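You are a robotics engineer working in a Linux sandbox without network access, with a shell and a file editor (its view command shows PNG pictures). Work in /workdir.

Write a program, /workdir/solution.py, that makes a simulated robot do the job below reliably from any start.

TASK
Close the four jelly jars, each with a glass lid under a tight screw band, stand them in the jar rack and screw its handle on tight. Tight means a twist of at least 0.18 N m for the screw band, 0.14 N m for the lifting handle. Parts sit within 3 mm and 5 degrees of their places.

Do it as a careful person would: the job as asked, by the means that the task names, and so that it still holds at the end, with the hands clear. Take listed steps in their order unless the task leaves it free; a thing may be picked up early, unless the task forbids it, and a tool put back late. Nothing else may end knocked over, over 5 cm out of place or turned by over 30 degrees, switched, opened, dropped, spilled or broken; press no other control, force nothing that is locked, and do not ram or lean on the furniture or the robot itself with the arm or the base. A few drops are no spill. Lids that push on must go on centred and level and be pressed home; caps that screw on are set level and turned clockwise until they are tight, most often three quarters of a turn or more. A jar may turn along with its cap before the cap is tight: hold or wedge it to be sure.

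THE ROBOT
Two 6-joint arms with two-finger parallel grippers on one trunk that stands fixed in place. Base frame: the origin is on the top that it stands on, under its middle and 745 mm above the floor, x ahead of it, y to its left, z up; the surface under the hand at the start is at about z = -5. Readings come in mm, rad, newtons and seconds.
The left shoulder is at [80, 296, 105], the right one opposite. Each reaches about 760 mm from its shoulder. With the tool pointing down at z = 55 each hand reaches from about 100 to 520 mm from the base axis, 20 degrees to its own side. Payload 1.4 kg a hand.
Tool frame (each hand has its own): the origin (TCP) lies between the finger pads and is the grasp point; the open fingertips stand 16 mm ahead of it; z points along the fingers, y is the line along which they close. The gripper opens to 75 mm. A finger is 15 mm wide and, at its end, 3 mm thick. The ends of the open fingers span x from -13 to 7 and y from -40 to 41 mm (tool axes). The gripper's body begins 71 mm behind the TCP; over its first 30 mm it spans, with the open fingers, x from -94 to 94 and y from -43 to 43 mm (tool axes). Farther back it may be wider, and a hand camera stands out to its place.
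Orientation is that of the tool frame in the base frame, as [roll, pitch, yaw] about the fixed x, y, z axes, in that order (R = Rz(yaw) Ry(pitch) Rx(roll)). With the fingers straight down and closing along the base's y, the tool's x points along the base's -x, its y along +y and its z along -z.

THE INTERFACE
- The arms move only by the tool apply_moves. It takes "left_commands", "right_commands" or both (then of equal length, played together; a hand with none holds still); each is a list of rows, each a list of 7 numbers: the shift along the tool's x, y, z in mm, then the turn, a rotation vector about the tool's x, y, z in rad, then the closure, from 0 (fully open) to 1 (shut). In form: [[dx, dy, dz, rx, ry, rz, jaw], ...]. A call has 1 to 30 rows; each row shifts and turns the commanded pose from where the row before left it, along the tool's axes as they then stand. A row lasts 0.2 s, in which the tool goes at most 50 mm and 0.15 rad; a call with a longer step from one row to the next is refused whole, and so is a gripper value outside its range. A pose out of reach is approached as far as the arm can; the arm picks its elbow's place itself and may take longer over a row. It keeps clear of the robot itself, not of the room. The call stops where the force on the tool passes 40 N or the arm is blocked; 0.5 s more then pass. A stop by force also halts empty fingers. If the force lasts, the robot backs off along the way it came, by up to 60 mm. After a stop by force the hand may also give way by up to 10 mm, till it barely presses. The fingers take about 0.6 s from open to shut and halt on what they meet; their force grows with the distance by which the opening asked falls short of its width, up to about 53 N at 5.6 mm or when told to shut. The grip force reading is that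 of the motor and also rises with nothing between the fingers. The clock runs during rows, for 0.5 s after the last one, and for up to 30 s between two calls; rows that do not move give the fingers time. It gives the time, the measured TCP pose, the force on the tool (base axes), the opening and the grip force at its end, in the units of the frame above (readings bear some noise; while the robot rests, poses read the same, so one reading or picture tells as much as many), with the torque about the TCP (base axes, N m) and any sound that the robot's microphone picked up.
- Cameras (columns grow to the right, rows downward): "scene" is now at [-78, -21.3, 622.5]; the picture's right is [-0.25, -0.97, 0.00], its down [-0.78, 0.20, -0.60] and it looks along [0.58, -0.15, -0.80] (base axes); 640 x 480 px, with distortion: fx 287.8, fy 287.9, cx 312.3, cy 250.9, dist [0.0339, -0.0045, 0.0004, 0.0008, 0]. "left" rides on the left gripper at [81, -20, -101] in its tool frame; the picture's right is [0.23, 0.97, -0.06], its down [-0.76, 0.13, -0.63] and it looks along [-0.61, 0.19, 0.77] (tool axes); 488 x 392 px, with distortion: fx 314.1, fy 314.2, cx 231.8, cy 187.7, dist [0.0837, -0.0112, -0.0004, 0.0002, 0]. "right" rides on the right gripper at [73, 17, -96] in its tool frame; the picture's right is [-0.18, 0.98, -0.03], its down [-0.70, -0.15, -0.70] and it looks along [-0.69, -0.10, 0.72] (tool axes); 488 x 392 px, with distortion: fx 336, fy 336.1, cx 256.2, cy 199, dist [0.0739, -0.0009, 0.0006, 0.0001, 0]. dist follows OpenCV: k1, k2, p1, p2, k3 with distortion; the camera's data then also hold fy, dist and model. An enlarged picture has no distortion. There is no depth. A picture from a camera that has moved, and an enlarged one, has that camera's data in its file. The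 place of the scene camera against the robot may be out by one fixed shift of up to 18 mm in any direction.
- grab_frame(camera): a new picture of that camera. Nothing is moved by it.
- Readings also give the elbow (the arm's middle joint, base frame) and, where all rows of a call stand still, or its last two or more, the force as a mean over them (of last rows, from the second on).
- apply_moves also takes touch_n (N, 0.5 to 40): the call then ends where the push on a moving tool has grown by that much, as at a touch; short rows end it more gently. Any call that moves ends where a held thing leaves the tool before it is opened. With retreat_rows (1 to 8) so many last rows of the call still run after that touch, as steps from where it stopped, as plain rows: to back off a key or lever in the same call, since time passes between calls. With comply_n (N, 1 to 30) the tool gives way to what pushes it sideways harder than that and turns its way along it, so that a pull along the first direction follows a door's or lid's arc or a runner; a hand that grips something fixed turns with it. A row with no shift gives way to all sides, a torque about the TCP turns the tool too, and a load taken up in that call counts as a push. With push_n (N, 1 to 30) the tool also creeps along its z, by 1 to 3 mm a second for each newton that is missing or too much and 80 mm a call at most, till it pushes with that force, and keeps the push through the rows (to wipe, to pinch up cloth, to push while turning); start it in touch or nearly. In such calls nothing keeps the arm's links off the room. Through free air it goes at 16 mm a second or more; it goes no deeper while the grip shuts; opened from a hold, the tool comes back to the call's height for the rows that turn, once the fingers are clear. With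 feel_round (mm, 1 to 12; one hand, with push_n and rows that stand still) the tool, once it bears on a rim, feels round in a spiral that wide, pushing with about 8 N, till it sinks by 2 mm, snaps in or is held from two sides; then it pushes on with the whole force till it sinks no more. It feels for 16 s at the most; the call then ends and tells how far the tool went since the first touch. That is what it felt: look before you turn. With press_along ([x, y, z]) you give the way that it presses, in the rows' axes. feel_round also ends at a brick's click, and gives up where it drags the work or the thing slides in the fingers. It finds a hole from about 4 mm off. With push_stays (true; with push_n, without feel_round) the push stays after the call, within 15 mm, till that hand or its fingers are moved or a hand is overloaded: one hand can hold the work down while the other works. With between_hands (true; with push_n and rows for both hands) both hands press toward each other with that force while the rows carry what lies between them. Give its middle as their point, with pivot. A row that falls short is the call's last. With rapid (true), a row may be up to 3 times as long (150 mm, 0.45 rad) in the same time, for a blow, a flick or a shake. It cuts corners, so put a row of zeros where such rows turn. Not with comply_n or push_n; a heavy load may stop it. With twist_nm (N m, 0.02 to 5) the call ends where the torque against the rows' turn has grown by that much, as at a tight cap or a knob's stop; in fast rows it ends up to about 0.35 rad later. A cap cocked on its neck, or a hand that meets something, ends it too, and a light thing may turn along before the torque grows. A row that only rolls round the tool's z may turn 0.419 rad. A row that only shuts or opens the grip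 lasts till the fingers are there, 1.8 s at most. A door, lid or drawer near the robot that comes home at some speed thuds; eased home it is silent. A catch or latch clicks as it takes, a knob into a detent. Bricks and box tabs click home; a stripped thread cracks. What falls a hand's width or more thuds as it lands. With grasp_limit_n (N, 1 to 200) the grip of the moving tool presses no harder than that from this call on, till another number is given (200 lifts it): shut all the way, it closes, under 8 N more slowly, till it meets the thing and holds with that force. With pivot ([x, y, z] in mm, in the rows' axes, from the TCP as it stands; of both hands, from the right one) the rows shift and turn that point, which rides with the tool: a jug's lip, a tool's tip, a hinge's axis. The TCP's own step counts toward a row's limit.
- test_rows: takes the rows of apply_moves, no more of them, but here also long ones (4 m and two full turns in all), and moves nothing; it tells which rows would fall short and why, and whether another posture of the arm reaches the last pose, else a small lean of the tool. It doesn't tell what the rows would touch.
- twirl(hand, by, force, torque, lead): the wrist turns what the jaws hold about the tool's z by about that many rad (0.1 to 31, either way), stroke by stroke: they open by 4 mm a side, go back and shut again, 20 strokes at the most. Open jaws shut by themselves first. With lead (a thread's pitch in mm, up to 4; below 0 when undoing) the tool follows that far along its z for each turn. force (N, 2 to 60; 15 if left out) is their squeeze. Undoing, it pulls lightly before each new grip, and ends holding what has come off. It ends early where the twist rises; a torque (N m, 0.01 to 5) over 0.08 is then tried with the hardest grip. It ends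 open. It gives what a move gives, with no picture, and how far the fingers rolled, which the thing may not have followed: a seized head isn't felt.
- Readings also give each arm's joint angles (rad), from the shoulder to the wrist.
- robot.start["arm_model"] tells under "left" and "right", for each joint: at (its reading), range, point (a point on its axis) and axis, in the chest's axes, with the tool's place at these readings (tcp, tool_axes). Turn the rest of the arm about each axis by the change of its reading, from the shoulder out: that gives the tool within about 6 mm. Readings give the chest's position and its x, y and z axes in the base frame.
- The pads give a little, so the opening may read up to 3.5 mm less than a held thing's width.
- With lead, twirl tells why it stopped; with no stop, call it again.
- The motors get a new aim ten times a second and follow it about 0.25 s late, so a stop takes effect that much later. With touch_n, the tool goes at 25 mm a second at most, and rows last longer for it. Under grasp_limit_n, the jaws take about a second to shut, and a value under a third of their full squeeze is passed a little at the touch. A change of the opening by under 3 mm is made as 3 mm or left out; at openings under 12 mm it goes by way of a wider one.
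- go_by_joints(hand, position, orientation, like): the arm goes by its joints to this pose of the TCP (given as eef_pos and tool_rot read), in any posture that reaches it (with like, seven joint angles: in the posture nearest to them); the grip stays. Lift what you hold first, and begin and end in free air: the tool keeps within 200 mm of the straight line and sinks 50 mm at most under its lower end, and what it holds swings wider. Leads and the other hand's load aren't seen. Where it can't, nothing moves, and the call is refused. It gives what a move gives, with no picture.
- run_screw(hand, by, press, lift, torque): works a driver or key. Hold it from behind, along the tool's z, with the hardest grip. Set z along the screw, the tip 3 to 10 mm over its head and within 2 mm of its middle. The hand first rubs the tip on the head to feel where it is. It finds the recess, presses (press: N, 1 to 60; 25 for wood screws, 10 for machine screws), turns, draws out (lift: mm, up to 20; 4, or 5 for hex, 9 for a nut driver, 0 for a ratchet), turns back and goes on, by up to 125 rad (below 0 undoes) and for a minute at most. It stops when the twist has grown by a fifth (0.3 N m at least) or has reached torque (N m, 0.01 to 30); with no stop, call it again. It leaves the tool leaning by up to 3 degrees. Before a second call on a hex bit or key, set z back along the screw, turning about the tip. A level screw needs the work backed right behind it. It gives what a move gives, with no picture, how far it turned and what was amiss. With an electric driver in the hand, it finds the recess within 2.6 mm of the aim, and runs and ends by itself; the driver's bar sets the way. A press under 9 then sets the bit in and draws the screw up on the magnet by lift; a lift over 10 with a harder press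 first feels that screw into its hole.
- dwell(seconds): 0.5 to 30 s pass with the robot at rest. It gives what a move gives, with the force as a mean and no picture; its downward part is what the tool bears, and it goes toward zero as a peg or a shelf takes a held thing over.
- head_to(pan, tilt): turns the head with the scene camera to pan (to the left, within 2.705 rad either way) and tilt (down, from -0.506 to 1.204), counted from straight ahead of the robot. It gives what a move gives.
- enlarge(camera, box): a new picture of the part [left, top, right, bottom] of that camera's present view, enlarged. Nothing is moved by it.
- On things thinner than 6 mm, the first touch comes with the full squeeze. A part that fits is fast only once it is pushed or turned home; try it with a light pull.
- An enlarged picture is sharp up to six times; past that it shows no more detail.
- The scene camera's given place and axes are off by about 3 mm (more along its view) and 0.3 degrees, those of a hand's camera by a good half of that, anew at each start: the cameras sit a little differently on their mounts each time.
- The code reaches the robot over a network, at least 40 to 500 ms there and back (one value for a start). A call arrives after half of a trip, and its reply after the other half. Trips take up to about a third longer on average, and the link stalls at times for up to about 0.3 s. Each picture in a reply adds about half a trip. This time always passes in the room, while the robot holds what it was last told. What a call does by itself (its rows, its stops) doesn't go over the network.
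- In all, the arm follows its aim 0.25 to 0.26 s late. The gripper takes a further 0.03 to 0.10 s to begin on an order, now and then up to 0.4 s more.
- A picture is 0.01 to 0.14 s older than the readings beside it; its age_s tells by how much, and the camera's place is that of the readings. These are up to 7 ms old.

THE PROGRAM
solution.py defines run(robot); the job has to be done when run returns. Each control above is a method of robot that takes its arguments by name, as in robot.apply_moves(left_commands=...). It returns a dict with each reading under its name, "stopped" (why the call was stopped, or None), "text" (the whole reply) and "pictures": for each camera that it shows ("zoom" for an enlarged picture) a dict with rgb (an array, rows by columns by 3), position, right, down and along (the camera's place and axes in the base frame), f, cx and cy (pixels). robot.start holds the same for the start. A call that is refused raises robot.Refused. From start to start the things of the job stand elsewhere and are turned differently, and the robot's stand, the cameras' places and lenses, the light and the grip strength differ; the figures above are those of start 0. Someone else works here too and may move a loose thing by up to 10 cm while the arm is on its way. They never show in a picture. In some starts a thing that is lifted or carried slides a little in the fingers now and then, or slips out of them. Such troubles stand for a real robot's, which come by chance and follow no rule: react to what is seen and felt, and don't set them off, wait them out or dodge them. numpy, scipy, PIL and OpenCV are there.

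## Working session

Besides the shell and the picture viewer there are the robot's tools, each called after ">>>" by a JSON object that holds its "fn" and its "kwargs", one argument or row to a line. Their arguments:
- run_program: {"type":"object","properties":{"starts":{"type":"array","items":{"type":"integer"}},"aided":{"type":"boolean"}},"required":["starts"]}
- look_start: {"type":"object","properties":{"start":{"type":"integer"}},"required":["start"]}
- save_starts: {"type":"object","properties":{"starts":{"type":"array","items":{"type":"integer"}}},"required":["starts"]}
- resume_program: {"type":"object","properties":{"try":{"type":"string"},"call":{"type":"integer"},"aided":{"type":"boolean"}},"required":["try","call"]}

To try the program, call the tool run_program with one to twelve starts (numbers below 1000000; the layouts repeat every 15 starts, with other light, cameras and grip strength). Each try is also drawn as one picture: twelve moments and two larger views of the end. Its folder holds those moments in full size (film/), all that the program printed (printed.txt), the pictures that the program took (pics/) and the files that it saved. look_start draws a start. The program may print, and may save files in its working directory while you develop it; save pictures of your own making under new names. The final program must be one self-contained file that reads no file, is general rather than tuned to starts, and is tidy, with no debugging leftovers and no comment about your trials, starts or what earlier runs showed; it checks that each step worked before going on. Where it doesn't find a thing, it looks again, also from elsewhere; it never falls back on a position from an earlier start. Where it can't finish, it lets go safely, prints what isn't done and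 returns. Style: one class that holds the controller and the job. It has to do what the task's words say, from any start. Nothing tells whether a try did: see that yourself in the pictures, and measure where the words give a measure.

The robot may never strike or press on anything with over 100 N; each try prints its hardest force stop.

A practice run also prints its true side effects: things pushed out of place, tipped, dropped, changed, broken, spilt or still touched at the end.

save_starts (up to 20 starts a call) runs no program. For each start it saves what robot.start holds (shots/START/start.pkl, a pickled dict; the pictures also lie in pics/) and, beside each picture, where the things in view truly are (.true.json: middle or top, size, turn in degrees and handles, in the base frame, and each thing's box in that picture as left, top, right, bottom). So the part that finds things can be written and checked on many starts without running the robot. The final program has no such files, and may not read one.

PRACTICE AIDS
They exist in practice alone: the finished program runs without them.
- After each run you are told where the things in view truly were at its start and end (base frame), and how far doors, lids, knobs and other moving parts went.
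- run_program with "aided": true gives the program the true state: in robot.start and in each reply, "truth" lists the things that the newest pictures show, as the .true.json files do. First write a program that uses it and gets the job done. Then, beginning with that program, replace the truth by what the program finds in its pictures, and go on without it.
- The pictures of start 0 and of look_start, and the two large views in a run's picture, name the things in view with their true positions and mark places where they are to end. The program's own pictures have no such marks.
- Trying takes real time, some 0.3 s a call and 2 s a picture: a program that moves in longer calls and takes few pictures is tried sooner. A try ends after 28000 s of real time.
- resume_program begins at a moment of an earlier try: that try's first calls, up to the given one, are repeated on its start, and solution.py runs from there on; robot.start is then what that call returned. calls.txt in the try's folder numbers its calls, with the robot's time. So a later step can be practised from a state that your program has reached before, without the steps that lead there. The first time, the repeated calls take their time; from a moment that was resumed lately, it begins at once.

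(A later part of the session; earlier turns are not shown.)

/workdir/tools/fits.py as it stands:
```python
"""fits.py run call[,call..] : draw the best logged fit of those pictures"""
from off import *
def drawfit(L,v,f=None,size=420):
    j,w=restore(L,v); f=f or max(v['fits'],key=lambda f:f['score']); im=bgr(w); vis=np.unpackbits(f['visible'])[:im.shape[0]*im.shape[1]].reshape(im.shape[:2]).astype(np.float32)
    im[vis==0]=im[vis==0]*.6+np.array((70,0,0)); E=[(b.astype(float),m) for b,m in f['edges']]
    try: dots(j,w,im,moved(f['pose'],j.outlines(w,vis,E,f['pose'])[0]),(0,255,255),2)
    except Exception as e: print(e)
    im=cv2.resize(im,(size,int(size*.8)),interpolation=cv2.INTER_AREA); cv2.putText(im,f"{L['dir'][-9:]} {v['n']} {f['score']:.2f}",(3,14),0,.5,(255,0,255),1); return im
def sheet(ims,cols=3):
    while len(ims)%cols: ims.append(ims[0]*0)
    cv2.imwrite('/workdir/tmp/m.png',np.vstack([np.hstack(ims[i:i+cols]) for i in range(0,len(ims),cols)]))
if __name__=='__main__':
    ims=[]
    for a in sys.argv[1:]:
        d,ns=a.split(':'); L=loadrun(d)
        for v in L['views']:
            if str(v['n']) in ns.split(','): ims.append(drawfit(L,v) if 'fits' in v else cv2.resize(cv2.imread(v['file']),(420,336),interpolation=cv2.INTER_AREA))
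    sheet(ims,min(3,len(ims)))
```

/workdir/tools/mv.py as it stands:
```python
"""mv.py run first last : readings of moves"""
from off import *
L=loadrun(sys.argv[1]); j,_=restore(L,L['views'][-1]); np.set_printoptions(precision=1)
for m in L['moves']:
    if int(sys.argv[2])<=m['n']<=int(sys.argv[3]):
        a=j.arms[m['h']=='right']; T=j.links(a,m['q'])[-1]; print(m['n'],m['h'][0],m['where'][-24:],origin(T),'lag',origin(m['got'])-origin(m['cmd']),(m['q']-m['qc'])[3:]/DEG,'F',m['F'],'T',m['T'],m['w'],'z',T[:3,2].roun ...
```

>>> {"fn": "run_program", "kwargs": {
  "starts": [45,61,47,48,50,52,53,54],
  "aided": true
}}

```text
start 45: the program ran to its end; ended at 2036 s after 1108 calls; force stops 0; side effects: none; picture: runs/024_start45/film.png
truly, at the start (base frame, mm): jar rack middle [447.0, -74.0, 61.0], turned -172.0 degrees; quince jelly jar middle [142.0, 66.0, 36.0], turned 87.0 degrees; glass lid middle [353.0, -416.0, 3.0], turned 149.0 degrees; quince jelly jar middle [287.0, 300.0, 36.0], turned 55.0 degrees; glass lid middle [230.0, -310.0, 3.0], turned 105.0 degrees; quince jelly jar middle [329.0, 136.0, 36.0], turned 91.0 degrees; glass lid middle [377.0, -294.0, 3.0], turned 153.0 degrees; quince jelly jar middle [442.0, 168.0, 36.0], turned -85.0 degrees; glass lid middle [449.0, -285.0, 3.0], turned 56.0 degrees; screw band middle [265.0, -386.0, 6.0], turned 91.0 degrees; screw band middle [214.0, -580.0, 6.0], turned 139.0 degrees; screw band middle [472.0, -507.0, 6.0], turned 27.0 degrees; screw band middle [255.0, -179.0, 6.0], turned -175.0 degrees; lifting handle middle [214.0, 234.0, 6.0], turned -174.0 degrees; water bath pot middle [529.0, 426.0, 86.0], turned -94.0 degrees; copper preserving pan middle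 [716.0, -411.0, 48.0], turned -120.0 degrees
truly, at the end (base frame, mm): jar rack middle [448.0, -74.0, 61.0], turned -172.0 degrees; quince jelly jar middle [405.0, -130.0, 42.0], turned 71.0 degrees; glass lid middle [493.0, -19.0, 84.0], turned 158.0 degrees; quince jelly jar middle [492.0, -18.0, 42.0], turned -131.0 degrees; glass lid middle [392.0, -31.0, 85.0], turned 41.0 degrees; quince jelly jar middle [393.0, -32.0, 42.0], turned -87.0 degrees; glass lid middle [404.0, -129.0, 84.0], turned 165.0 degrees; quince jelly jar middle [505.0, -118.0, 42.0], turned 88.0 degrees; glass lid middle [503.0, -118.0, 84.0], turned -41.0 degrees; screw band middle [492.0, -18.0, 84.0], turned -97.0 degrees; screw band middle [405.0, -130.0, 84.0], turned 75.0 degrees; screw band middle [393.0, -32.0, 85.0], turned 116.0 degrees; screw band middle [505.0, -118.0, 84.0], turned -97.0 degrees; lifting handle middle [448.0, -74.0, 136.0], turned 131.0 degrees
[439] a lid or something near it isn't where it was
[566] the left arm was held up: stopped in row 4 (left hand): the 
[633] the rack isn't where it should be
[666] the rack isn't where it should be
[781] a handle doesn't go down into its place
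[823] a handle doesn't go down into its place
Four jars closed and racked, handle tight.
ERR list index out of range
[5, 5, 5, 5, 4] 3112

start 61: the program ran to its end; ended at 667 s after 333 calls; force stops 0; side effects: none; picture: runs/024_start61/film.png
truly, at the start (base frame, mm): jar rack middle [388.0, -103.0, 61.0], turned 19.0 degrees; quince jelly jar middle [324.0, 180.0, 37.0], turned -168.0 degrees; glass lid middle [170.0, -217.0, 3.0], turned -90.0 degrees; quince jelly jar middle [187.0, 104.0, 37.0], turned 146.0 degrees; glass lid middle [460.0, -361.0, 3.0], turned -108.0 degrees; quince jelly jar middle [435.0, 161.0, 37.0], turned 124.0 degrees; glass lid middle [241.0, -252.0, 3.0], turned -177.0 degrees; quince jelly jar middle [148.0, -39.0, 37.0], turned 58.0 degrees; glass lid middle [227.0, -607.0, 3.0], turned 91.0 degrees; screw band middle [173.0, -566.0, 6.0], turned 29.0 degrees; screw band middle [247.0, -349.0, 6.0], turned 153.0 degrees; screw band middle [304.0, -564.0, 6.0], turned -74.0 degrees; lifting handle middle [328.0, 82.0, 6.0], turned 129.0 degrees; water bath pot middle [472.0, 374.0, 87.0], turned -74.0 degrees; leaflet middle [661.0, -108.0, 128.0], turned -91.0 degrees; copper preserving pan middle [609.0, -528.0, 49.0], turned -61.0 degrees
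truly, at the end (base frame, mm): jar rack middle [388.0, -103.0, 61.0], turned 19.0 degrees; quince jelly jar middle [212.0, -160.0, 23.0], turned -4.0 degrees; glass lid middle [167.0, -220.0, 3.0], turned -89.0 degrees; quince jelly jar middle [280.0, -320.0, 37.0], turned 71.0 degrees; glass lid middle [460.0, -361.0, 3.0], turned -108.0 degrees; quince jelly jar middle [224.0, -429.0, 37.0], turned -11.0 degrees; glass lid middle [161.0, -48.0, 79.0], turned 145.0 degrees; quince jelly jar middle [161.0, -47.0, 37.0], turned 26.0 degrees; glass lid middle [209.0, -204.0, 22.0], turned -4.0 degrees; screw band middle [173.0, -566.0, 6.0], turned 29.0 degrees; screw band middle [161.0, -47.0, 79.0], turned 26.0 degrees; screw band middle [209.0, -204.0, 23.0], turned 176.0 degrees; screw band middle [402.0, -605.0, 6.0], turned 143.0 degrees; lifting handle middle [328.0, 82.0, 6.0], turned 129.0 degrees
[315] the right hand missed a jar
[316] there is no free way for the left arm
[317] there is no free way for the left arm
[318] there is no free way for the left arm
[319] there is no free way for the left arm
[320] there is no free way for the left arm
[321] there is no free way for the left arm
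[322] there is no free way for the left arm
Not done: 3 jar(s) not closed tight, 4 jar(s) not in the rack, 1 handle not screwed on tight.
[3, 0, 4, 0, 0] 927

start 47: the program ran to its end; ended at 1053 s after 573 calls; force stops 0; side effects: none; picture: runs/024_start47/film.png
truly, at the start (base frame, mm): jar rack middle [353.0, 291.0, 56.0], turned -13.0 degrees; quince jelly jar middle [196.0, 411.0, 31.0], turned 171.0 degrees; glass lid middle [441.0, 16.0, -2.0], turned 31.0 degrees; quince jelly jar middle [288.0, 495.0, 31.0], turned -114.0 degrees; glass lid middle [495.0, 95.0, -2.0], turned 96.0 degrees; quince jelly jar middle [579.0, 391.0, 31.0], turned -140.0 degrees; glass lid middle [319.0, -151.0, -2.0], turned 110.0 degrees; quince jelly jar middle [582.0, 579.0, 31.0], turned -50.0 degrees; glass lid middle [373.0, -42.0, -2.0], turned -37.0 degrees; screw band middle [165.0, -164.0, 1.0], turned 33.0 degrees; screw band middle [299.0, 19.0, 1.0], turned 146.0 degrees; screw band middle [227.0, -102.0, 1.0], turned 102.0 degrees; screw band middle [102.0, 171.0, 1.0], turned 86.0 degrees; lifting handle middle [380.0, 548.0, 1.0], turned 25.0 degrees; copper preserving pan middle [508.0, -213.0, 43.0], turned -158.0 degrees
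truly, at the end (base frame, mm): jar rack middle [354.0, 291.0, 56.0], turned -13.0 degrees; quince jelly jar middle [234.0, 80.0, 31.0], turned 12.0 degrees; glass lid middle [235.0, 81.0, 74.0], turned -128.0 degrees; quince jelly jar middle [282.0, 265.0, 43.0], turned -165.0 degrees; glass lid middle [252.0, 291.0, 57.0], turned 180.0 degrees; quince jelly jar middle [177.0, 585.0, 31.0], turned -94.0 degrees; glass lid middle [319.0, -151.0, -2.0], turned 110.0 degrees; quince jelly jar middle [582.0, 579.0, 31.0], turned -50.0 degrees; glass lid middle [373.0, -42.0, -2.0], turned -37.0 degrees; screw band middle [165.0, -164.0, 1.0], turned 33.0 degrees; screw band middle [234.0, 80.0, 74.0], turned -110.0 degrees; screw band middle [227.0, -102.0, 1.0], turned 102.0 degrees; screw band middle [252.0, 292.0, 59.0], turned -45.0 degrees; lifting handle middle [380.0, 548.0, 1.0], turned 25.0 degrees
[282] the left hand missed a jar
[338] a jar is nowhere to be seen
[384] a lid is nowhere to be seen
[430] a lid is nowhere to be seen
[477] a lid is nowhere to be seen
[527] a lid is nowhere to be seen
[570] a lid is nowhere to be seen
Not done: 3 jar(s) not closed tight, 4 jar(s) not in the rack, 1 handle not screwed on tight.
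[0, 4, 0, 0, 0] 1310

start 48: the program ran to its end; ended at 1628 s after 920 calls; force stops 0; side effects: none; picture: runs/024_start48/film.png
truly, at the start (base frame, mm): jar rack middle [273.0, -131.0, 60.0], turned 12.0 degrees; quince jelly jar middle [303.0, 144.0, 35.0], turned -100.0 degrees; glass lid middle [451.0, -144.0, 2.0], turned -3.0 degrees; quince jelly jar middle [169.0, 197.0, 35.0], turned -66.0 degrees; glass lid middle [420.0, -432.0, 2.0], turned -48.0 degrees; quince jelly jar middle [440.0, 42.0, 35.0], turned 90.0 degrees; glass lid middle [450.0, -534.0, 2.0], turned 172.0 degrees; quince jelly jar middle [282.0, 255.0, 35.0], turned -96.0 degrees; glass lid middle [235.0, -368.0, 2.0], turned -114.0 degrees; screw band middle [175.0, -444.0, 5.0], turned -15.0 degrees; screw band middle [428.0, -324.0, 5.0], turned -112.0 degrees; screw band middle [478.0, -232.0, 5.0], turned -114.0 degrees; lifting handle middle [287.0, 67.0, 5.0], turned -169.0 degrees; water bath pot middle [568.0, 372.0, 85.0], turned -71.0 degrees; leaflet middle [664.0, -63.0, 127.0], turned -94.0 degrees; copper preserving pan middle [710.0, -521.0, 47.0], turned -51.0 degrees
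truly, at the end (base frame, mm): jar rack middle [273.0, -132.0, 60.0], turned 12.0 degrees; quince jelly jar middle [234.0, -189.0, 41.0], turned -170.0 degrees; glass lid middle [213.0, -95.0, 84.0], turned -34.0 degrees; quince jelly jar middle [312.0, -73.0, 41.0], turned -163.0 degrees; glass lid middle [234.0, -190.0, 84.0], turned -139.0 degrees; quince jelly jar middle [331.0, -170.0, 41.0], turned 41.0 degrees; glass lid middle [312.0, -71.0, 84.0], turned 156.0 degrees; quince jelly jar middle [213.0, -94.0, 41.0], turned -127.0 degrees; glass lid middle [331.0, -171.0, 84.0], turned -40.0 degrees; screw band middle [234.0, -189.0, 84.0], turned 162.0 degrees; screw band middle [213.0, -94.0, 84.0], turned -82.0 degrees; screw band middle [312.0, -73.0, 84.0], turned 89.0 degrees; screw band middle [331.0, -170.0, 84.0], turned -151.0 degrees; lifting handle middle [273.0, -132.0, 135.0], turned 26.0 degrees
[234] a jar or something near it isn't where it was
[355] something is in the way under a jar
[397] a lid doesn't go down into its place
[798] a pose is out of the right arm's reach
Four jars closed and racked, handle tight.
ERR list index out of range
[5, 5, 5, 5, 4] 2588

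start 50: the program ran to its end; ended at 723 s after 346 calls; force stops 0; side effects: none; picture: runs/024_start50/film.png
truly, at the start (base frame, mm): jar rack middle [308.0, -217.0, 64.0], turned -109.0 degrees; quince jelly jar middle [230.0, 172.0, 40.0], turned -112.0 degrees; glass lid middle [238.0, -403.0, 6.0], turned -46.0 degrees; quince jelly jar middle [255.0, -37.0, 40.0], turned -77.0 degrees; glass lid middle [326.0, -506.0, 6.0], turned -53.0 degrees; quince jelly jar middle [114.0, -51.0, 40.0], turned 103.0 degrees; glass lid middle [268.0, -721.0, 6.0], turned 59.0 degrees; quince jelly jar middle [366.0, 136.0, 40.0], turned 3.0 degrees; glass lid middle [463.0, -482.0, 6.0], turned -74.0 degrees; screw band middle [550.0, -449.0, 9.0], turned 169.0 degrees; screw band middle [356.0, -423.0, 9.0], turned 163.0 degrees; screw band middle [118.0, -432.0, 9.0], turned -27.0 degrees; screw band middle [383.0, -658.0, 9.0], turned 161.0 degrees; lifting handle middle [444.0, -119.0, 10.0], turned -81.0 degrees; water bath pot middle [586.0, 244.0, 90.0], turned -92.0 degrees
truly, at the end (base frame, mm): jar rack middle [308.0, -217.0, 64.0], turned -109.0 degrees; quince jelly jar middle [230.0, 172.0, 40.0], turned -112.0 degrees; glass lid middle [235.0, -32.0, 82.0], turned -159.0 degrees; quince jelly jar middle [235.0, -31.0, 40.0], turned 134.0 degrees; glass lid middle [288.0, -449.0, 88.0], turned 179.0 degrees; quince jelly jar middle [283.0, -459.0, 40.0], turned -49.0 degrees; glass lid middle [268.0, -721.0, 6.0], turned 59.0 degrees; quince jelly jar middle [366.0, 136.0, 40.0], turned 3.0 degrees; glass lid middle [463.0, -482.0, 6.0], turned -74.0 degrees; screw band middle [550.0, -449.0, 9.0], turned 169.0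 degrees; screw band middle [235.0, -31.0, 84.0], turned -73.0 degrees; screw band middle [292.0, -441.0, 90.0], turned -40.0 degrees; screw band middle [383.0, -658.0, 9.0], turned 161.0 degrees; lifting handle middle [444.0, -119.0, 10.0], turned -81.0 degrees
[292] the left hand missed a jar
[300] something is in the way under a jar
[306] something is in the way under a jar
[312] something is in the way under a jar
[318] something is in the way under a jar
[324] something is in the way under a jar
[330] something is in the way under a jar
[336] something is in the way under a jar
Not done: 3 jar(s) not closed tight, 4 jar(s) not in the rack, 1 handle not screwed on tight.
[3, 0, 0, 4, 0] 982

start 52: the program ran to its end; ended at 1394 s after 767 calls; force stops 0; side effects: none; picture: runs/024_start52/film.png
truly, at the start (base frame, mm): jar rack middle [350.0, 220.0, 60.0], turned -85.0 degrees; quince jelly jar middle [335.0, 652.0, 36.0], turned -151.0 degrees; glass lid middle [342.0, -238.0, 2.0], turned -24.0 degrees; quince jelly jar middle [198.0, 418.0, 36.0], turned -9.0 degrees; glass lid middle [363.0, 68.0, 2.0], turned 120.0 degrees; quince jelly jar middle [552.0, 522.0, 36.0], turned -138.0 degrees; glass lid middle [428.0, -33.0, 2.0], turned -74.0 degrees; quince jelly jar middle [481.0, 450.0, 36.0], turned -107.0 degrees; glass lid middle [183.0, 159.0, 2.0], turned -33.0 degrees; screw band middle [147.0, 67.0, 5.0], turned 51.0 degrees; screw band middle [277.0, -103.0, 5.0], turned -7.0 degrees; screw band middle [460.0, 56.0, 5.0], turned -6.0 degrees; screw band middle [91.0, -74.0, 5.0], turned 57.0 degrees; lifting handle middle [284.0, 442.0, 5.0], turned -95.0 degrees; copper preserving pan middle [558.0, -220.0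, 48.0], turned -111.0 degrees
truly, at the end (base frame, mm): jar rack middle [350.0, 220.0, 60.0], turned -85.0 degrees; quince jelly jar middle [335.0, 652.0, 36.0], turned -151.0 degrees; glass lid middle [342.0, -238.0, 2.0], turned -24.0 degrees; quince jelly jar middle [199.0, 417.0, 36.0], turned -9.0 degrees; glass lid middle [363.0, 68.0, 2.0], turned 120.0 degrees; quince jelly jar middle [552.0, 522.0, 36.0], turned -138.0 degrees; glass lid middle [428.0, -33.0, 2.0], turned -74.0 degrees; quince jelly jar middle [481.0, 450.0, 36.0], turned -107.0 degrees; glass lid middle [198.0, 418.0, 78.0], turned 26.0 degrees; screw band middle [194.0, 419.0, 84.0], turned 172.0 degrees; screw band middle [277.0, -103.0, 5.0], turned -7.0 degrees; screw band middle [460.0, 56.0, 5.0], turned -6.0 degrees; screw band middle [91.0, -74.0, 5.0], turned 57.0 degrees; lifting handle middle [284.0, 442.0, 5.0], turned -95.0 degrees
[155] a jar or something near it isn't where it was
[248] a lid is nowhere to be seen
[326] a jar is nowhere to be seen
[435] a jar is nowhere to be seen
[550] a jar is nowhere to be seen
[665] a jar is nowhere to be seen
[764] a jar is nowhere to be seen
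Not done: 4 jar(s) not closed tight, 4 jar(s) not in the rack, 1 handle not screwed on tight.
[0, 0, 0, 0, 0] 1591

start 53: the program ran to its end; ended at 1703 s after 844 calls; force stops 0; side effects: none; picture: runs/024_start53/film.png
truly, at the start (base frame, mm): jar rack middle [368.0, 201.0, 57.0], turned -23.0 degrees; quince jelly jar middle [213.0, 293.0, 33.0], turned 47.0 degrees; glass lid middle [98.0, -16.0, -1.0], turned -16.0 degrees; quince jelly jar middle [350.0, 460.0, 33.0], turned 27.0 degrees; glass lid middle [158.0, -290.0, -1.0], turned 170.0 degrees; quince jelly jar middle [152.0, 69.0, 33.0], turned -168.0 degrees; glass lid middle [235.0, -64.0, -1.0], turned 160.0 degrees; quince jelly jar middle [210.0, 534.0, 33.0], turned 67.0 degrees; glass lid middle [45.0, -130.0, -1.0], turned -133.0 degrees; screw band middle [360.0, 41.0, 2.0], turned -106.0 degrees; screw band middle [364.0, -89.0, 2.0], turned 134.0 degrees; screw band middle [299.0, -173.0, 2.0], turned -171.0 degrees; screw band middle [250.0, 11.0, 2.0], turned -34.0 degrees; lifting handle middle [482.0, 341.0, 2.0], turned -91.0 degrees; copper preserving pan middle [519.0, -278.0, 45.0], turned -49.0 degrees; leaflet middle [629.0, 130.0, 124.0], turned -89.0 degrees
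truly, at the end (base frame, mm): jar rack middle [368.0, 201.0, 57.0], turned -23.0 degrees; quince jelly jar middle [231.0, 397.0, 33.0], turned 8.0 degrees; glass lid middle [349.0, 456.0, 75.0], turned 171.0 degrees; quince jelly jar middle [350.0, 455.0, 33.0], turned 24.0 degrees; glass lid middle [176.0, -118.0, 16.0], turned 164.0 degrees; quince jelly jar middle [173.0, 94.0, 33.0], turned 160.0 degrees; glass lid middle [172.0, 95.0, 75.0], turned 89.0 degrees; quince jelly jar middle [183.0, -76.0, 19.0], turned -5.0 degrees; glass lid middle [230.0, 397.0, 75.0], turned -53.0 degrees; screw band middle [231.0, 397.0, 75.0], turned 106.0 degrees; screw band middle [350.0, 455.0, 75.0], turned 19.0 degrees; screw band middle [176.0, -118.0, 18.0], turned -9.0 degrees; screw band middle [173.0, 94.0, 75.0], turned 109.0 degrees; lifting handle middle [482.0, 341.0, 2.0], turned -91.0 degrees
[505] the right hand missed a jar
[539] a jar or something near it isn't where it was
[599] a lid is nowhere to be seen
[659] a lid is nowhere to be seen
[718] a lid is nowhere to be seen
[778] a lid is nowhere to be seen
[841] a lid is nowhere to be seen
Not done: 1 jar(s) not closed tight, 4 jar(s) not in the rack, 1 handle not screwed on tight.
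[4, 4, 0, 4, 0] 2318

start 54: the program ran to its end; ended at 1414 s after 748 calls; force stops 0; side effects: none; picture: runs/024_start54/film.png
truly, at the start (base frame, mm): jar rack middle [259.0, -221.0, 64.0], turned -101.0 degrees; quince jelly jar middle [151.0, 129.0, 39.0], turned -8.0 degrees; quince jelly jar middle [133.0, -25.0, 39.0], turned 144.0 degrees; glass lid middle [203.0, -765.0, 6.0], turned 74.0 degrees; quince jelly jar middle [268.0, 43.0, 39.0], turned 140.0 degrees; glass lid middle [211.0, -410.0, 6.0], turned 133.0 degrees; quince jelly jar middle [416.0, 39.0, 39.0], turned -150.0 degrees; glass lid middle [410.0, -465.0, 6.0], turned 62.0 degrees; screw band middle [17.0, -450.0, 9.0], turned 119.0 degrees; screw band middle [47.0, -584.0, 9.0], turned 141.0 degrees; screw band middle [281.0, -763.0, 9.0], turned 145.0 degrees; screw band middle [320.0, -425.0, 9.0], turned 1.0 degrees; lifting handle middle [443.0, -91.0, 9.0], turned 30.0 degrees; leaflet middle [591.0, -276.0, 131.0], turned -98.0 degrees; water bath pot middle [589.0, 162.0, 89.0], turned -77.0 degrees
truly, at the end (base frame, mm): jar rack middle [259.0, -221.0, 64.0], turned -101.0 degrees; quince jelly jar middle [173.0, -433.0, 25.0], turned -79.0 degrees; glass lid middle [164.0, -26.0, 82.0], turned 12.0 degrees; quince jelly jar middle [166.0, -26.0, 39.0], turned 81.0 degrees; quince jelly jar middle [279.0, -34.0, 39.0], turned 13.0 degrees; glass lid middle [281.0, -34.0, 82.0], turned 112.0 degrees; quince jelly jar middle [255.0, -558.0, 39.0], turned 105.0 degrees; glass lid middle [410.0, -465.0, 6.0], turned 62.0 degrees; screw band middle [-66.0, -487.0, 9.0], turned -126.0 degrees; screw band middle [166.0, -26.0, 82.0],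 turned 58.0 degrees; screw band middle [281.0, -763.0, 9.0], turned 145.0 degrees; screw band middle [279.0, -34.0, 82.0], turned 133.0 degrees; lifting handle middle [443.0, -91.0, 9.0], turned 30.0 degrees
[393] a jar or something near it isn't where it was
[484] a jar is nowhere to be seen
[580] a lid is nowhere to be seen
[646] a band is nowhere to be seen
[718] a band is nowhere to be seen
[733] no hand gets at a jar
[746] no hand gets at a jar
Not done: 2 jar(s) not closed tight, 4 jar(s) not in the rack, 1 handle not screwed on tight.
[4, 4, 0, 0, 0] 1842
```

```bash
cd /workdir/tools; cat > lg.sh <<'E'
#!/bin/bash
# lg.sh run first last [width] : compact log lines
awk -v a=$2 -v b=$3 '/^\[/{n=substr($1,2)+0; if(n>=a&&n<=b)print}' /workdir/runs/$1/log.txt | grep -v 'STEP\|torque grew\| gaze' | sed -E 's/^\[([0-9]+) [0-9]+\]/\1/; s/array//g; s/  */ /g; s/\[ /[/g'"; s/'//g; s/next_step, //g" | cut -c1-${4:-170}
E
chmod +x lg.sh; ./lg.sh 024_start61 283 316; echo; ./lg.sh 024_start47 250 283; echo; ./lg.sh 024_start50 258 293;  echo; ./lg.sh 024_start53 475 506
```

```text
288 grasp right F[1.4 2. 0.2] T[-0.04, 0.04, -0.03] w51.0
290 stroke 238 238 False [232.3 -139.2 87.8] F[2.7 -0.8 4.5] T[-0.02, 0.05, 0.07] w51.0 Tax 0.07
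293 grasp right F[0.5 1.5 0.4] T[-0.03, 0.01, 0.01] w51.0
296 fit screw_band [225.7 -171. 96.3] d [5.6 1.1 0.2] [0.1 0. 0. ] 0.88 jar[218, -140, 58]y64t39 lid[217, -168, 90]y34t39 band[216, -170, 94]y124t39
301 grasp left F[-0.1 1.1 0.5] T[-0.09, -0.04, -0.02] w56.0
304 stroke 246 245 False [224.6 -167.5 91.6] F[1.5 -4. -1.5] T[-0.09, 0.17, 0.18] w51.0 Tax 0.03
308 fit regrip_band [256.9 -171.1 106.8] d [-7.5 6.9 2.1] [-0.1 -0.6 0. ] 0.30 
312 grasp right F[4.8 0.6 3.5] T[0.08, -0.09, -0.07] w75.0
315 SETBACK the right hand missed a jar [close_jar, screw_band, regrip_band, grasp, grasp]
316 SETBACK there is no free way for the left arm [recover, clear_hands, park, travel]

254 grasp left F[0.4 0.1 1.7] T[-0.04, -0.02, 0.04] w50.6
256 stroke 234 233 False [281.8 484.8 88.9] F[0.9 1.5 2.6] T[0.01, -0.04, 0.05] w50.6 Tax 0.05
259 grasp left F[-1.3 -0.5 1.2] T[-0.05, 0.09, -0.02] w50.2
262 fit screw_band [279.3 255.7 136.3] d [-5.6 0.2 0.7] [0.4 0.1 -0. ] 0.89 jar[293, 254, 85]y157t23 lid[283, 268, 124]y-118t23 band[283, 269, 128]y-108t23
268 grasp right F[1.9 2.9 -0.2] T[-0.16, 0.12, -0.07] w55.1
271 stroke 242 241 False [281.7 257.6 136.6] F[4.7 2.1 -0.5] T[0.16, 0.45, 0.01] w50.0 Tax 0.12
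275 fit regrip_band [287.9 250. 141.6] d [-1.5 -2. -1. ] [0.3 0.4 -0. ] 0.34 jar[297, 257, 69]y171t62 lid[276, 289, 88]y-164t62 band[277, 289, 90]y-63t62
279 grasp left F[0.5 -0.5 0.5] T[-0.01, -0.02, -0.01] w74.7
282 SETBACK the left hand missed a jar [close_jar, screw_band, regrip_band, grasp, grasp]

260 press {} [288. -443. 96.3] -> [286.9 -441.7 80.5] F[1.6 -1.5 6.3] T[-0.02, -0.17, 0.01] w50.8 None
264 fit locate [286.7 -442.3 52.8] d [-1.2 -0.6 5. ] [-0. -1.1 0. ] 0.76 lid[283, -451, 86]y-8t12 jar[285, -451, 40]y42t0 band[283, -451, 91]y-42t2
269 fit locate [286.8 -444. 51.5] d [1.7 -0.8 -1.3] [-0.3 0.3 0. ] 0.66 lid[283, -451, 86]y-8t12 jar[285, -451, 40]y42t0 band[283, -451, 91]y-42t2
274 grasp right F[-0.6 1. -1. ] T[0.0, -0.03, 0.0] w50.4
276 stroke 235 235 False [289.5 -445.9 90.4] F[1.6 -2.5 3.3] T[-0.03, -0.01, 0.11] w50.0 Tax 0.11
279 grasp right F[-1.1 1.2 0. ] T[-0.02, 0.01, -0.01] w50.0
282 fit screw_band [329.1 -154.8 159.9] d [4. 0.5 -2.2] [-1.2 1.3 0. ] 0.76 band[326, -163, 161]y138t10
289 grasp left F[0.4 -0.4 0.3] T[0.0, -0.03, -0.03] w74.9
292 SETBACK the left hand missed a jar [close_jar, screw_band, grasp, grasp]

479 grasp right F[0.3 0.3 -0.6] T[-0.02, -0.02, 0.0] w50.8
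481 stroke 235 234 False [196.3 -45.5 85.9] F[2.2 3.3 2.9] T[-0.03, 0.01, 0.06] w50.8 Tax 0.06
484 grasp right F[-0.2 -0.3 -0.6] T[-0.01, 0.01, 0.02] w51.0
487 fit screw_band [205.9 -76.2 101.7] d [-0.4 0.8 -1.9] [0.2 -0.4 -0. ] 0.88 lid[204, -77, 91]y-67t33 jar[209, -54, 56]y-116t33 band[204, -78, 95]y-45t33
492 grasp left F[-1. -1.3 2.1] T[0.17, -0.16, -0.05] w55.2
495 stroke 240 239 False [208.3 -73.2 97.9] F[-0.1 0.5 -2.3] T[0.11, -0.14, -0.03] w51.0 Tax 0.04
498 fit regrip_band [242.6 -70.1 132.8] d [-3.3 2.6 -6.5] [-0.1 0.1 -0. ] 0.25 
502 grasp right F[5.6 -1.9 3.7] T[0.27, 0.06, -0.1] w75.0
505 SETBACK the right hand missed a jar [close_jar, screw_band, regrip_band, grasp, grasp]
```

```bash
cd /workdir/tools; python fits.py 024_start61:296,308 024_start47:262,275 024_start53:487,498; python mv.py 024_start47 263 274 | cut -c1-180; grep -h 'fit regrip' ../runs/024_*/log.txt | sed -E 's/.*\] d //; s/  */ /g' | cut -c1-80
```

```text
263 r se_jar/screw_band/travel [328.5 187.7 107.3] lag [0.  0.6 3. ] [-2.   0.   1.4] F [4.1, 2.0, 1.9] T [-0.06, 0.0, 0.02] 75.1 z [-0.53, 0.77, -0.35]
264 r rew_band/settle/straight [292.7 237.5  84.1] lag [-0.6  0.9  3.1] [-0.7 -0.2  0.5] F [-1.1, -1.4, 0.0] T [0.01, 0.02, -0.02] 75.1 z [-0.54, 0.76, -0.35]
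265 r rew_band/settle/straight [293.1 237.3  80.3] lag [-0.2  0.8 -0.7] [ 0.4 -0.2  0.1] F [-0.6, -3.8, -0.1] T [-0.01, 0.01, 0.03] 75.1 z [-0.54, 0.76, -0.36]
266 r rew_band/settle/straight [293.3 235.6  79.2] lag [-0.1 -0.8 -1.9] [-1.1  0.4  0.4] F [5.0, 5.0, 0.4] T [-0.01, 0.05, 0.05] 75.1 z [-0.53, 0.76, -0.36]
267 r rew_band/settle/straight [294.6 237.5  82.5] lag [1.3 1.  1.5] [ 1.4  0.1 -0.5] F [-3.8, -4.3, -0.2] T [0.0, 0.04, 0.0] 75.1 z [-0.54, 0.76, -0.36]
268 r /grasp/grasp/set_fingers [293.5 237.   81.2] lag [0.2 0.5 0.2] [ 0.8 -0.2 -0.1] F [1.9, 2.9, -0.2] T [-0.16, 0.12, -0.07] 55.1 z [-0.54, 0.76, -0.36]
269 l nd/tighten/stroke/stroke [278.9 254.7 137.5] lag [-6.1  6.4 -3.5] [1.5 2.6 0.1] F [-0.5, 1.4, -5.1] T [0.24, 0.14, 0.1] 50.2 z [0.22, -0.3, -0.93]
270 l nd/tighten/stroke/stroke [280.7 257.9 136.7] lag [-4.6  9.9 -3.2] [1.2 3.7 1.1] F [2.1, 4.4, -2.4] T [-0.18, 0.16, -0.05] 50.0 z [0.23, -0.27, -0.93]
271 l nd/tighten/stroke/stroke [281.7 257.6 136.6] lag [-3.7  9.8 -3.2] [0.8 3.9 1.7] F [4.7, 2.1, -0.5] T [0.16, 0.45, 0.01] 50.0 z [0.24, -0.27, -0.93]
272 l /regrip_band/set_fingers [281.1 254.  137.3] lag [-4.3  6.2 -2.5] [1.1 2.9 1.6] F [-0.2, 1.7, -2.0] T [-0.01, 0.01, 0.01] 74.9 z [0.23, -0.29, -0.93]
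273 l egrip_band/stroke/stroke [286.9 247.4 141.2] lag [ 1.5 -0.5  1.2] [-0.2  0.2  0.3] F [0.0, 1.2, 0.7] T [-0.02, 0.05, -0.07] 75.1 z [0.25, -0.33, -0.91]
274 l egrip_band/stroke/stroke [287.1 247.4 140.9] lag [ 1.8 -0.5  0.9] [-0.4  0.2  0.3] F [-0.8, 0.4, -2.1] T [-0.01, -0.08, -0.04] 75.1 z [0.25, -0.33, -0.91]
[-1.5 5. 3.8] [-1.4 1.6 -0. ] 0.83 jar[137, 79, 89]y50t27 lid[126, 96, 126]y163t
[-3. 5.5 8.4] [ 0.7 -0.9 0. ] 0.89 jar[153, -107, 83]y-176t25 lid[157, -126, 121
[0.5 5.7 6.9] [ 2. -1.9 0. ] 0.93 lid[169, -130, 144]y110t21 jar[167, -114, 105]
[-7.6 6.6 -5.2] [-2.1 -1.6 -0. ] 0.44 lid[266, -287, 158]y112t19 jar[275, -275, 
[-3.9 1.4 6.2] [-1.5 -0.6 0. ] 0.86 jar[285, 271, 113]y100t17 lid[278, 283, 153]
[-1.5 -2. -1. ] [ 0.3 0.4 -0. ] 0.34 jar[297, 257, 69]y171t62 lid[276, 289, 88]y
[0.4 8.1 5.2] [-0.9 0.8 0. ] 0.82 jar[118, 9, 49]y-140t35 lid[112, 33, 83]y-157t
[-4.3 8. -1. ] [-0.7 -1.2 0. ] 0.47 jar[389, -236, 56]y159t40 lid[378, -262, 87]
[-4. 8. 3.1] [-1.5 -2.8 0. ] 0.80 lid[316, -247, 133]y-82t26 jar[331, -234, 95]y
[2.3 5.5 4.8] [-1. 0. -0.] 0.50 jar[367, -116, 96]y41t15 lid[366, -128, 137]y-38
[ 1.9 6.9 12.6] [-1.5 -3.4 -0. ] 0.82 lid[274, -120, 141]y-47t14 jar[275, -109, 
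[-4.5 3.9 1.6] [-2. -3.4 -0. ] 0.60 jar[142, 93, 84]y126t26 lid[130, 109, 121]y6
[-4.4 3.5 5.4] [-2.9 -0.2 -0. ] 0.86 jar[288, 182, 113]y-33t18 lid[277, 191, 153
[-4.5 -1.5 4.3] [-1.2 -1.8 0. ] 0.86 lid[286, 194, 128]y116t22 jar[288, 177, 89]
[-3.3 2.6 -6.5] [-0.1 0.1 -0. ] 0.25 
[-4. 1.2 5.6] [ 0.8 -1.1 0. ] 0.94 lid[95, -95, 117]y79t29 jar[106, -76, 81]y133
[-1.2 3.3 -0.3] [-1.5 -0.6 0. ] 0.85 jar[284, 66, 98]y125t24 lid[276, 82, 136]y-
[-0.6 7.4 8.3] [-0.3 -0.6 0. ] 0.93 lid[176, -68, 105]y170t34 jar[168, -45, 70]y
[-7.5 6.9 2.1] [-0.1 -0.6 0. ] 0.30 
```

View /workdir/tmp/m.png

```text
The path /workdir/tmp/m.png does not exist. Please provide a valid path.
```

```bash
cd /workdir && wc -l dev/*.py && ls tools && ls
```

```text
  192 dev/00_head.py
  131 dev/10_arm.py
  145 dev/20_plan.py
  209 dev/30_cam.py
  274 dev/40_find.py
  105 dev/45_fit.py
  207 dev/50_carry.py
  292 dev/60_job.py
   95 dev/debug.py
    3 dev/final_run.py
   20 dev/x_exp.py
   35 dev/x_probe.py
   17 dev/x_probe2.py
   17 dev/x_run.py
    3 dev/x_survey.py
 1745 total
ana.py
base.py
base2.py
build.sh
closeups.py
clut.py
dims.py
ed.py
fence.py
fits.py
kin.py
lat.py
lg.sh
mock.py
mockall.sh
mont.py
mv.py
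off.py
probe.py
probe2.py
probe3.py
probe4.py
probe5.py
probe6.py
probe7.py
probe8.py
rackviews.py
stock.py
strokes.py
t1.py
t2.py
t3.py
t4.py
t5.py
__pycache__
dev
pics
runs
shots
solution.py
start0
tmp
tools
```

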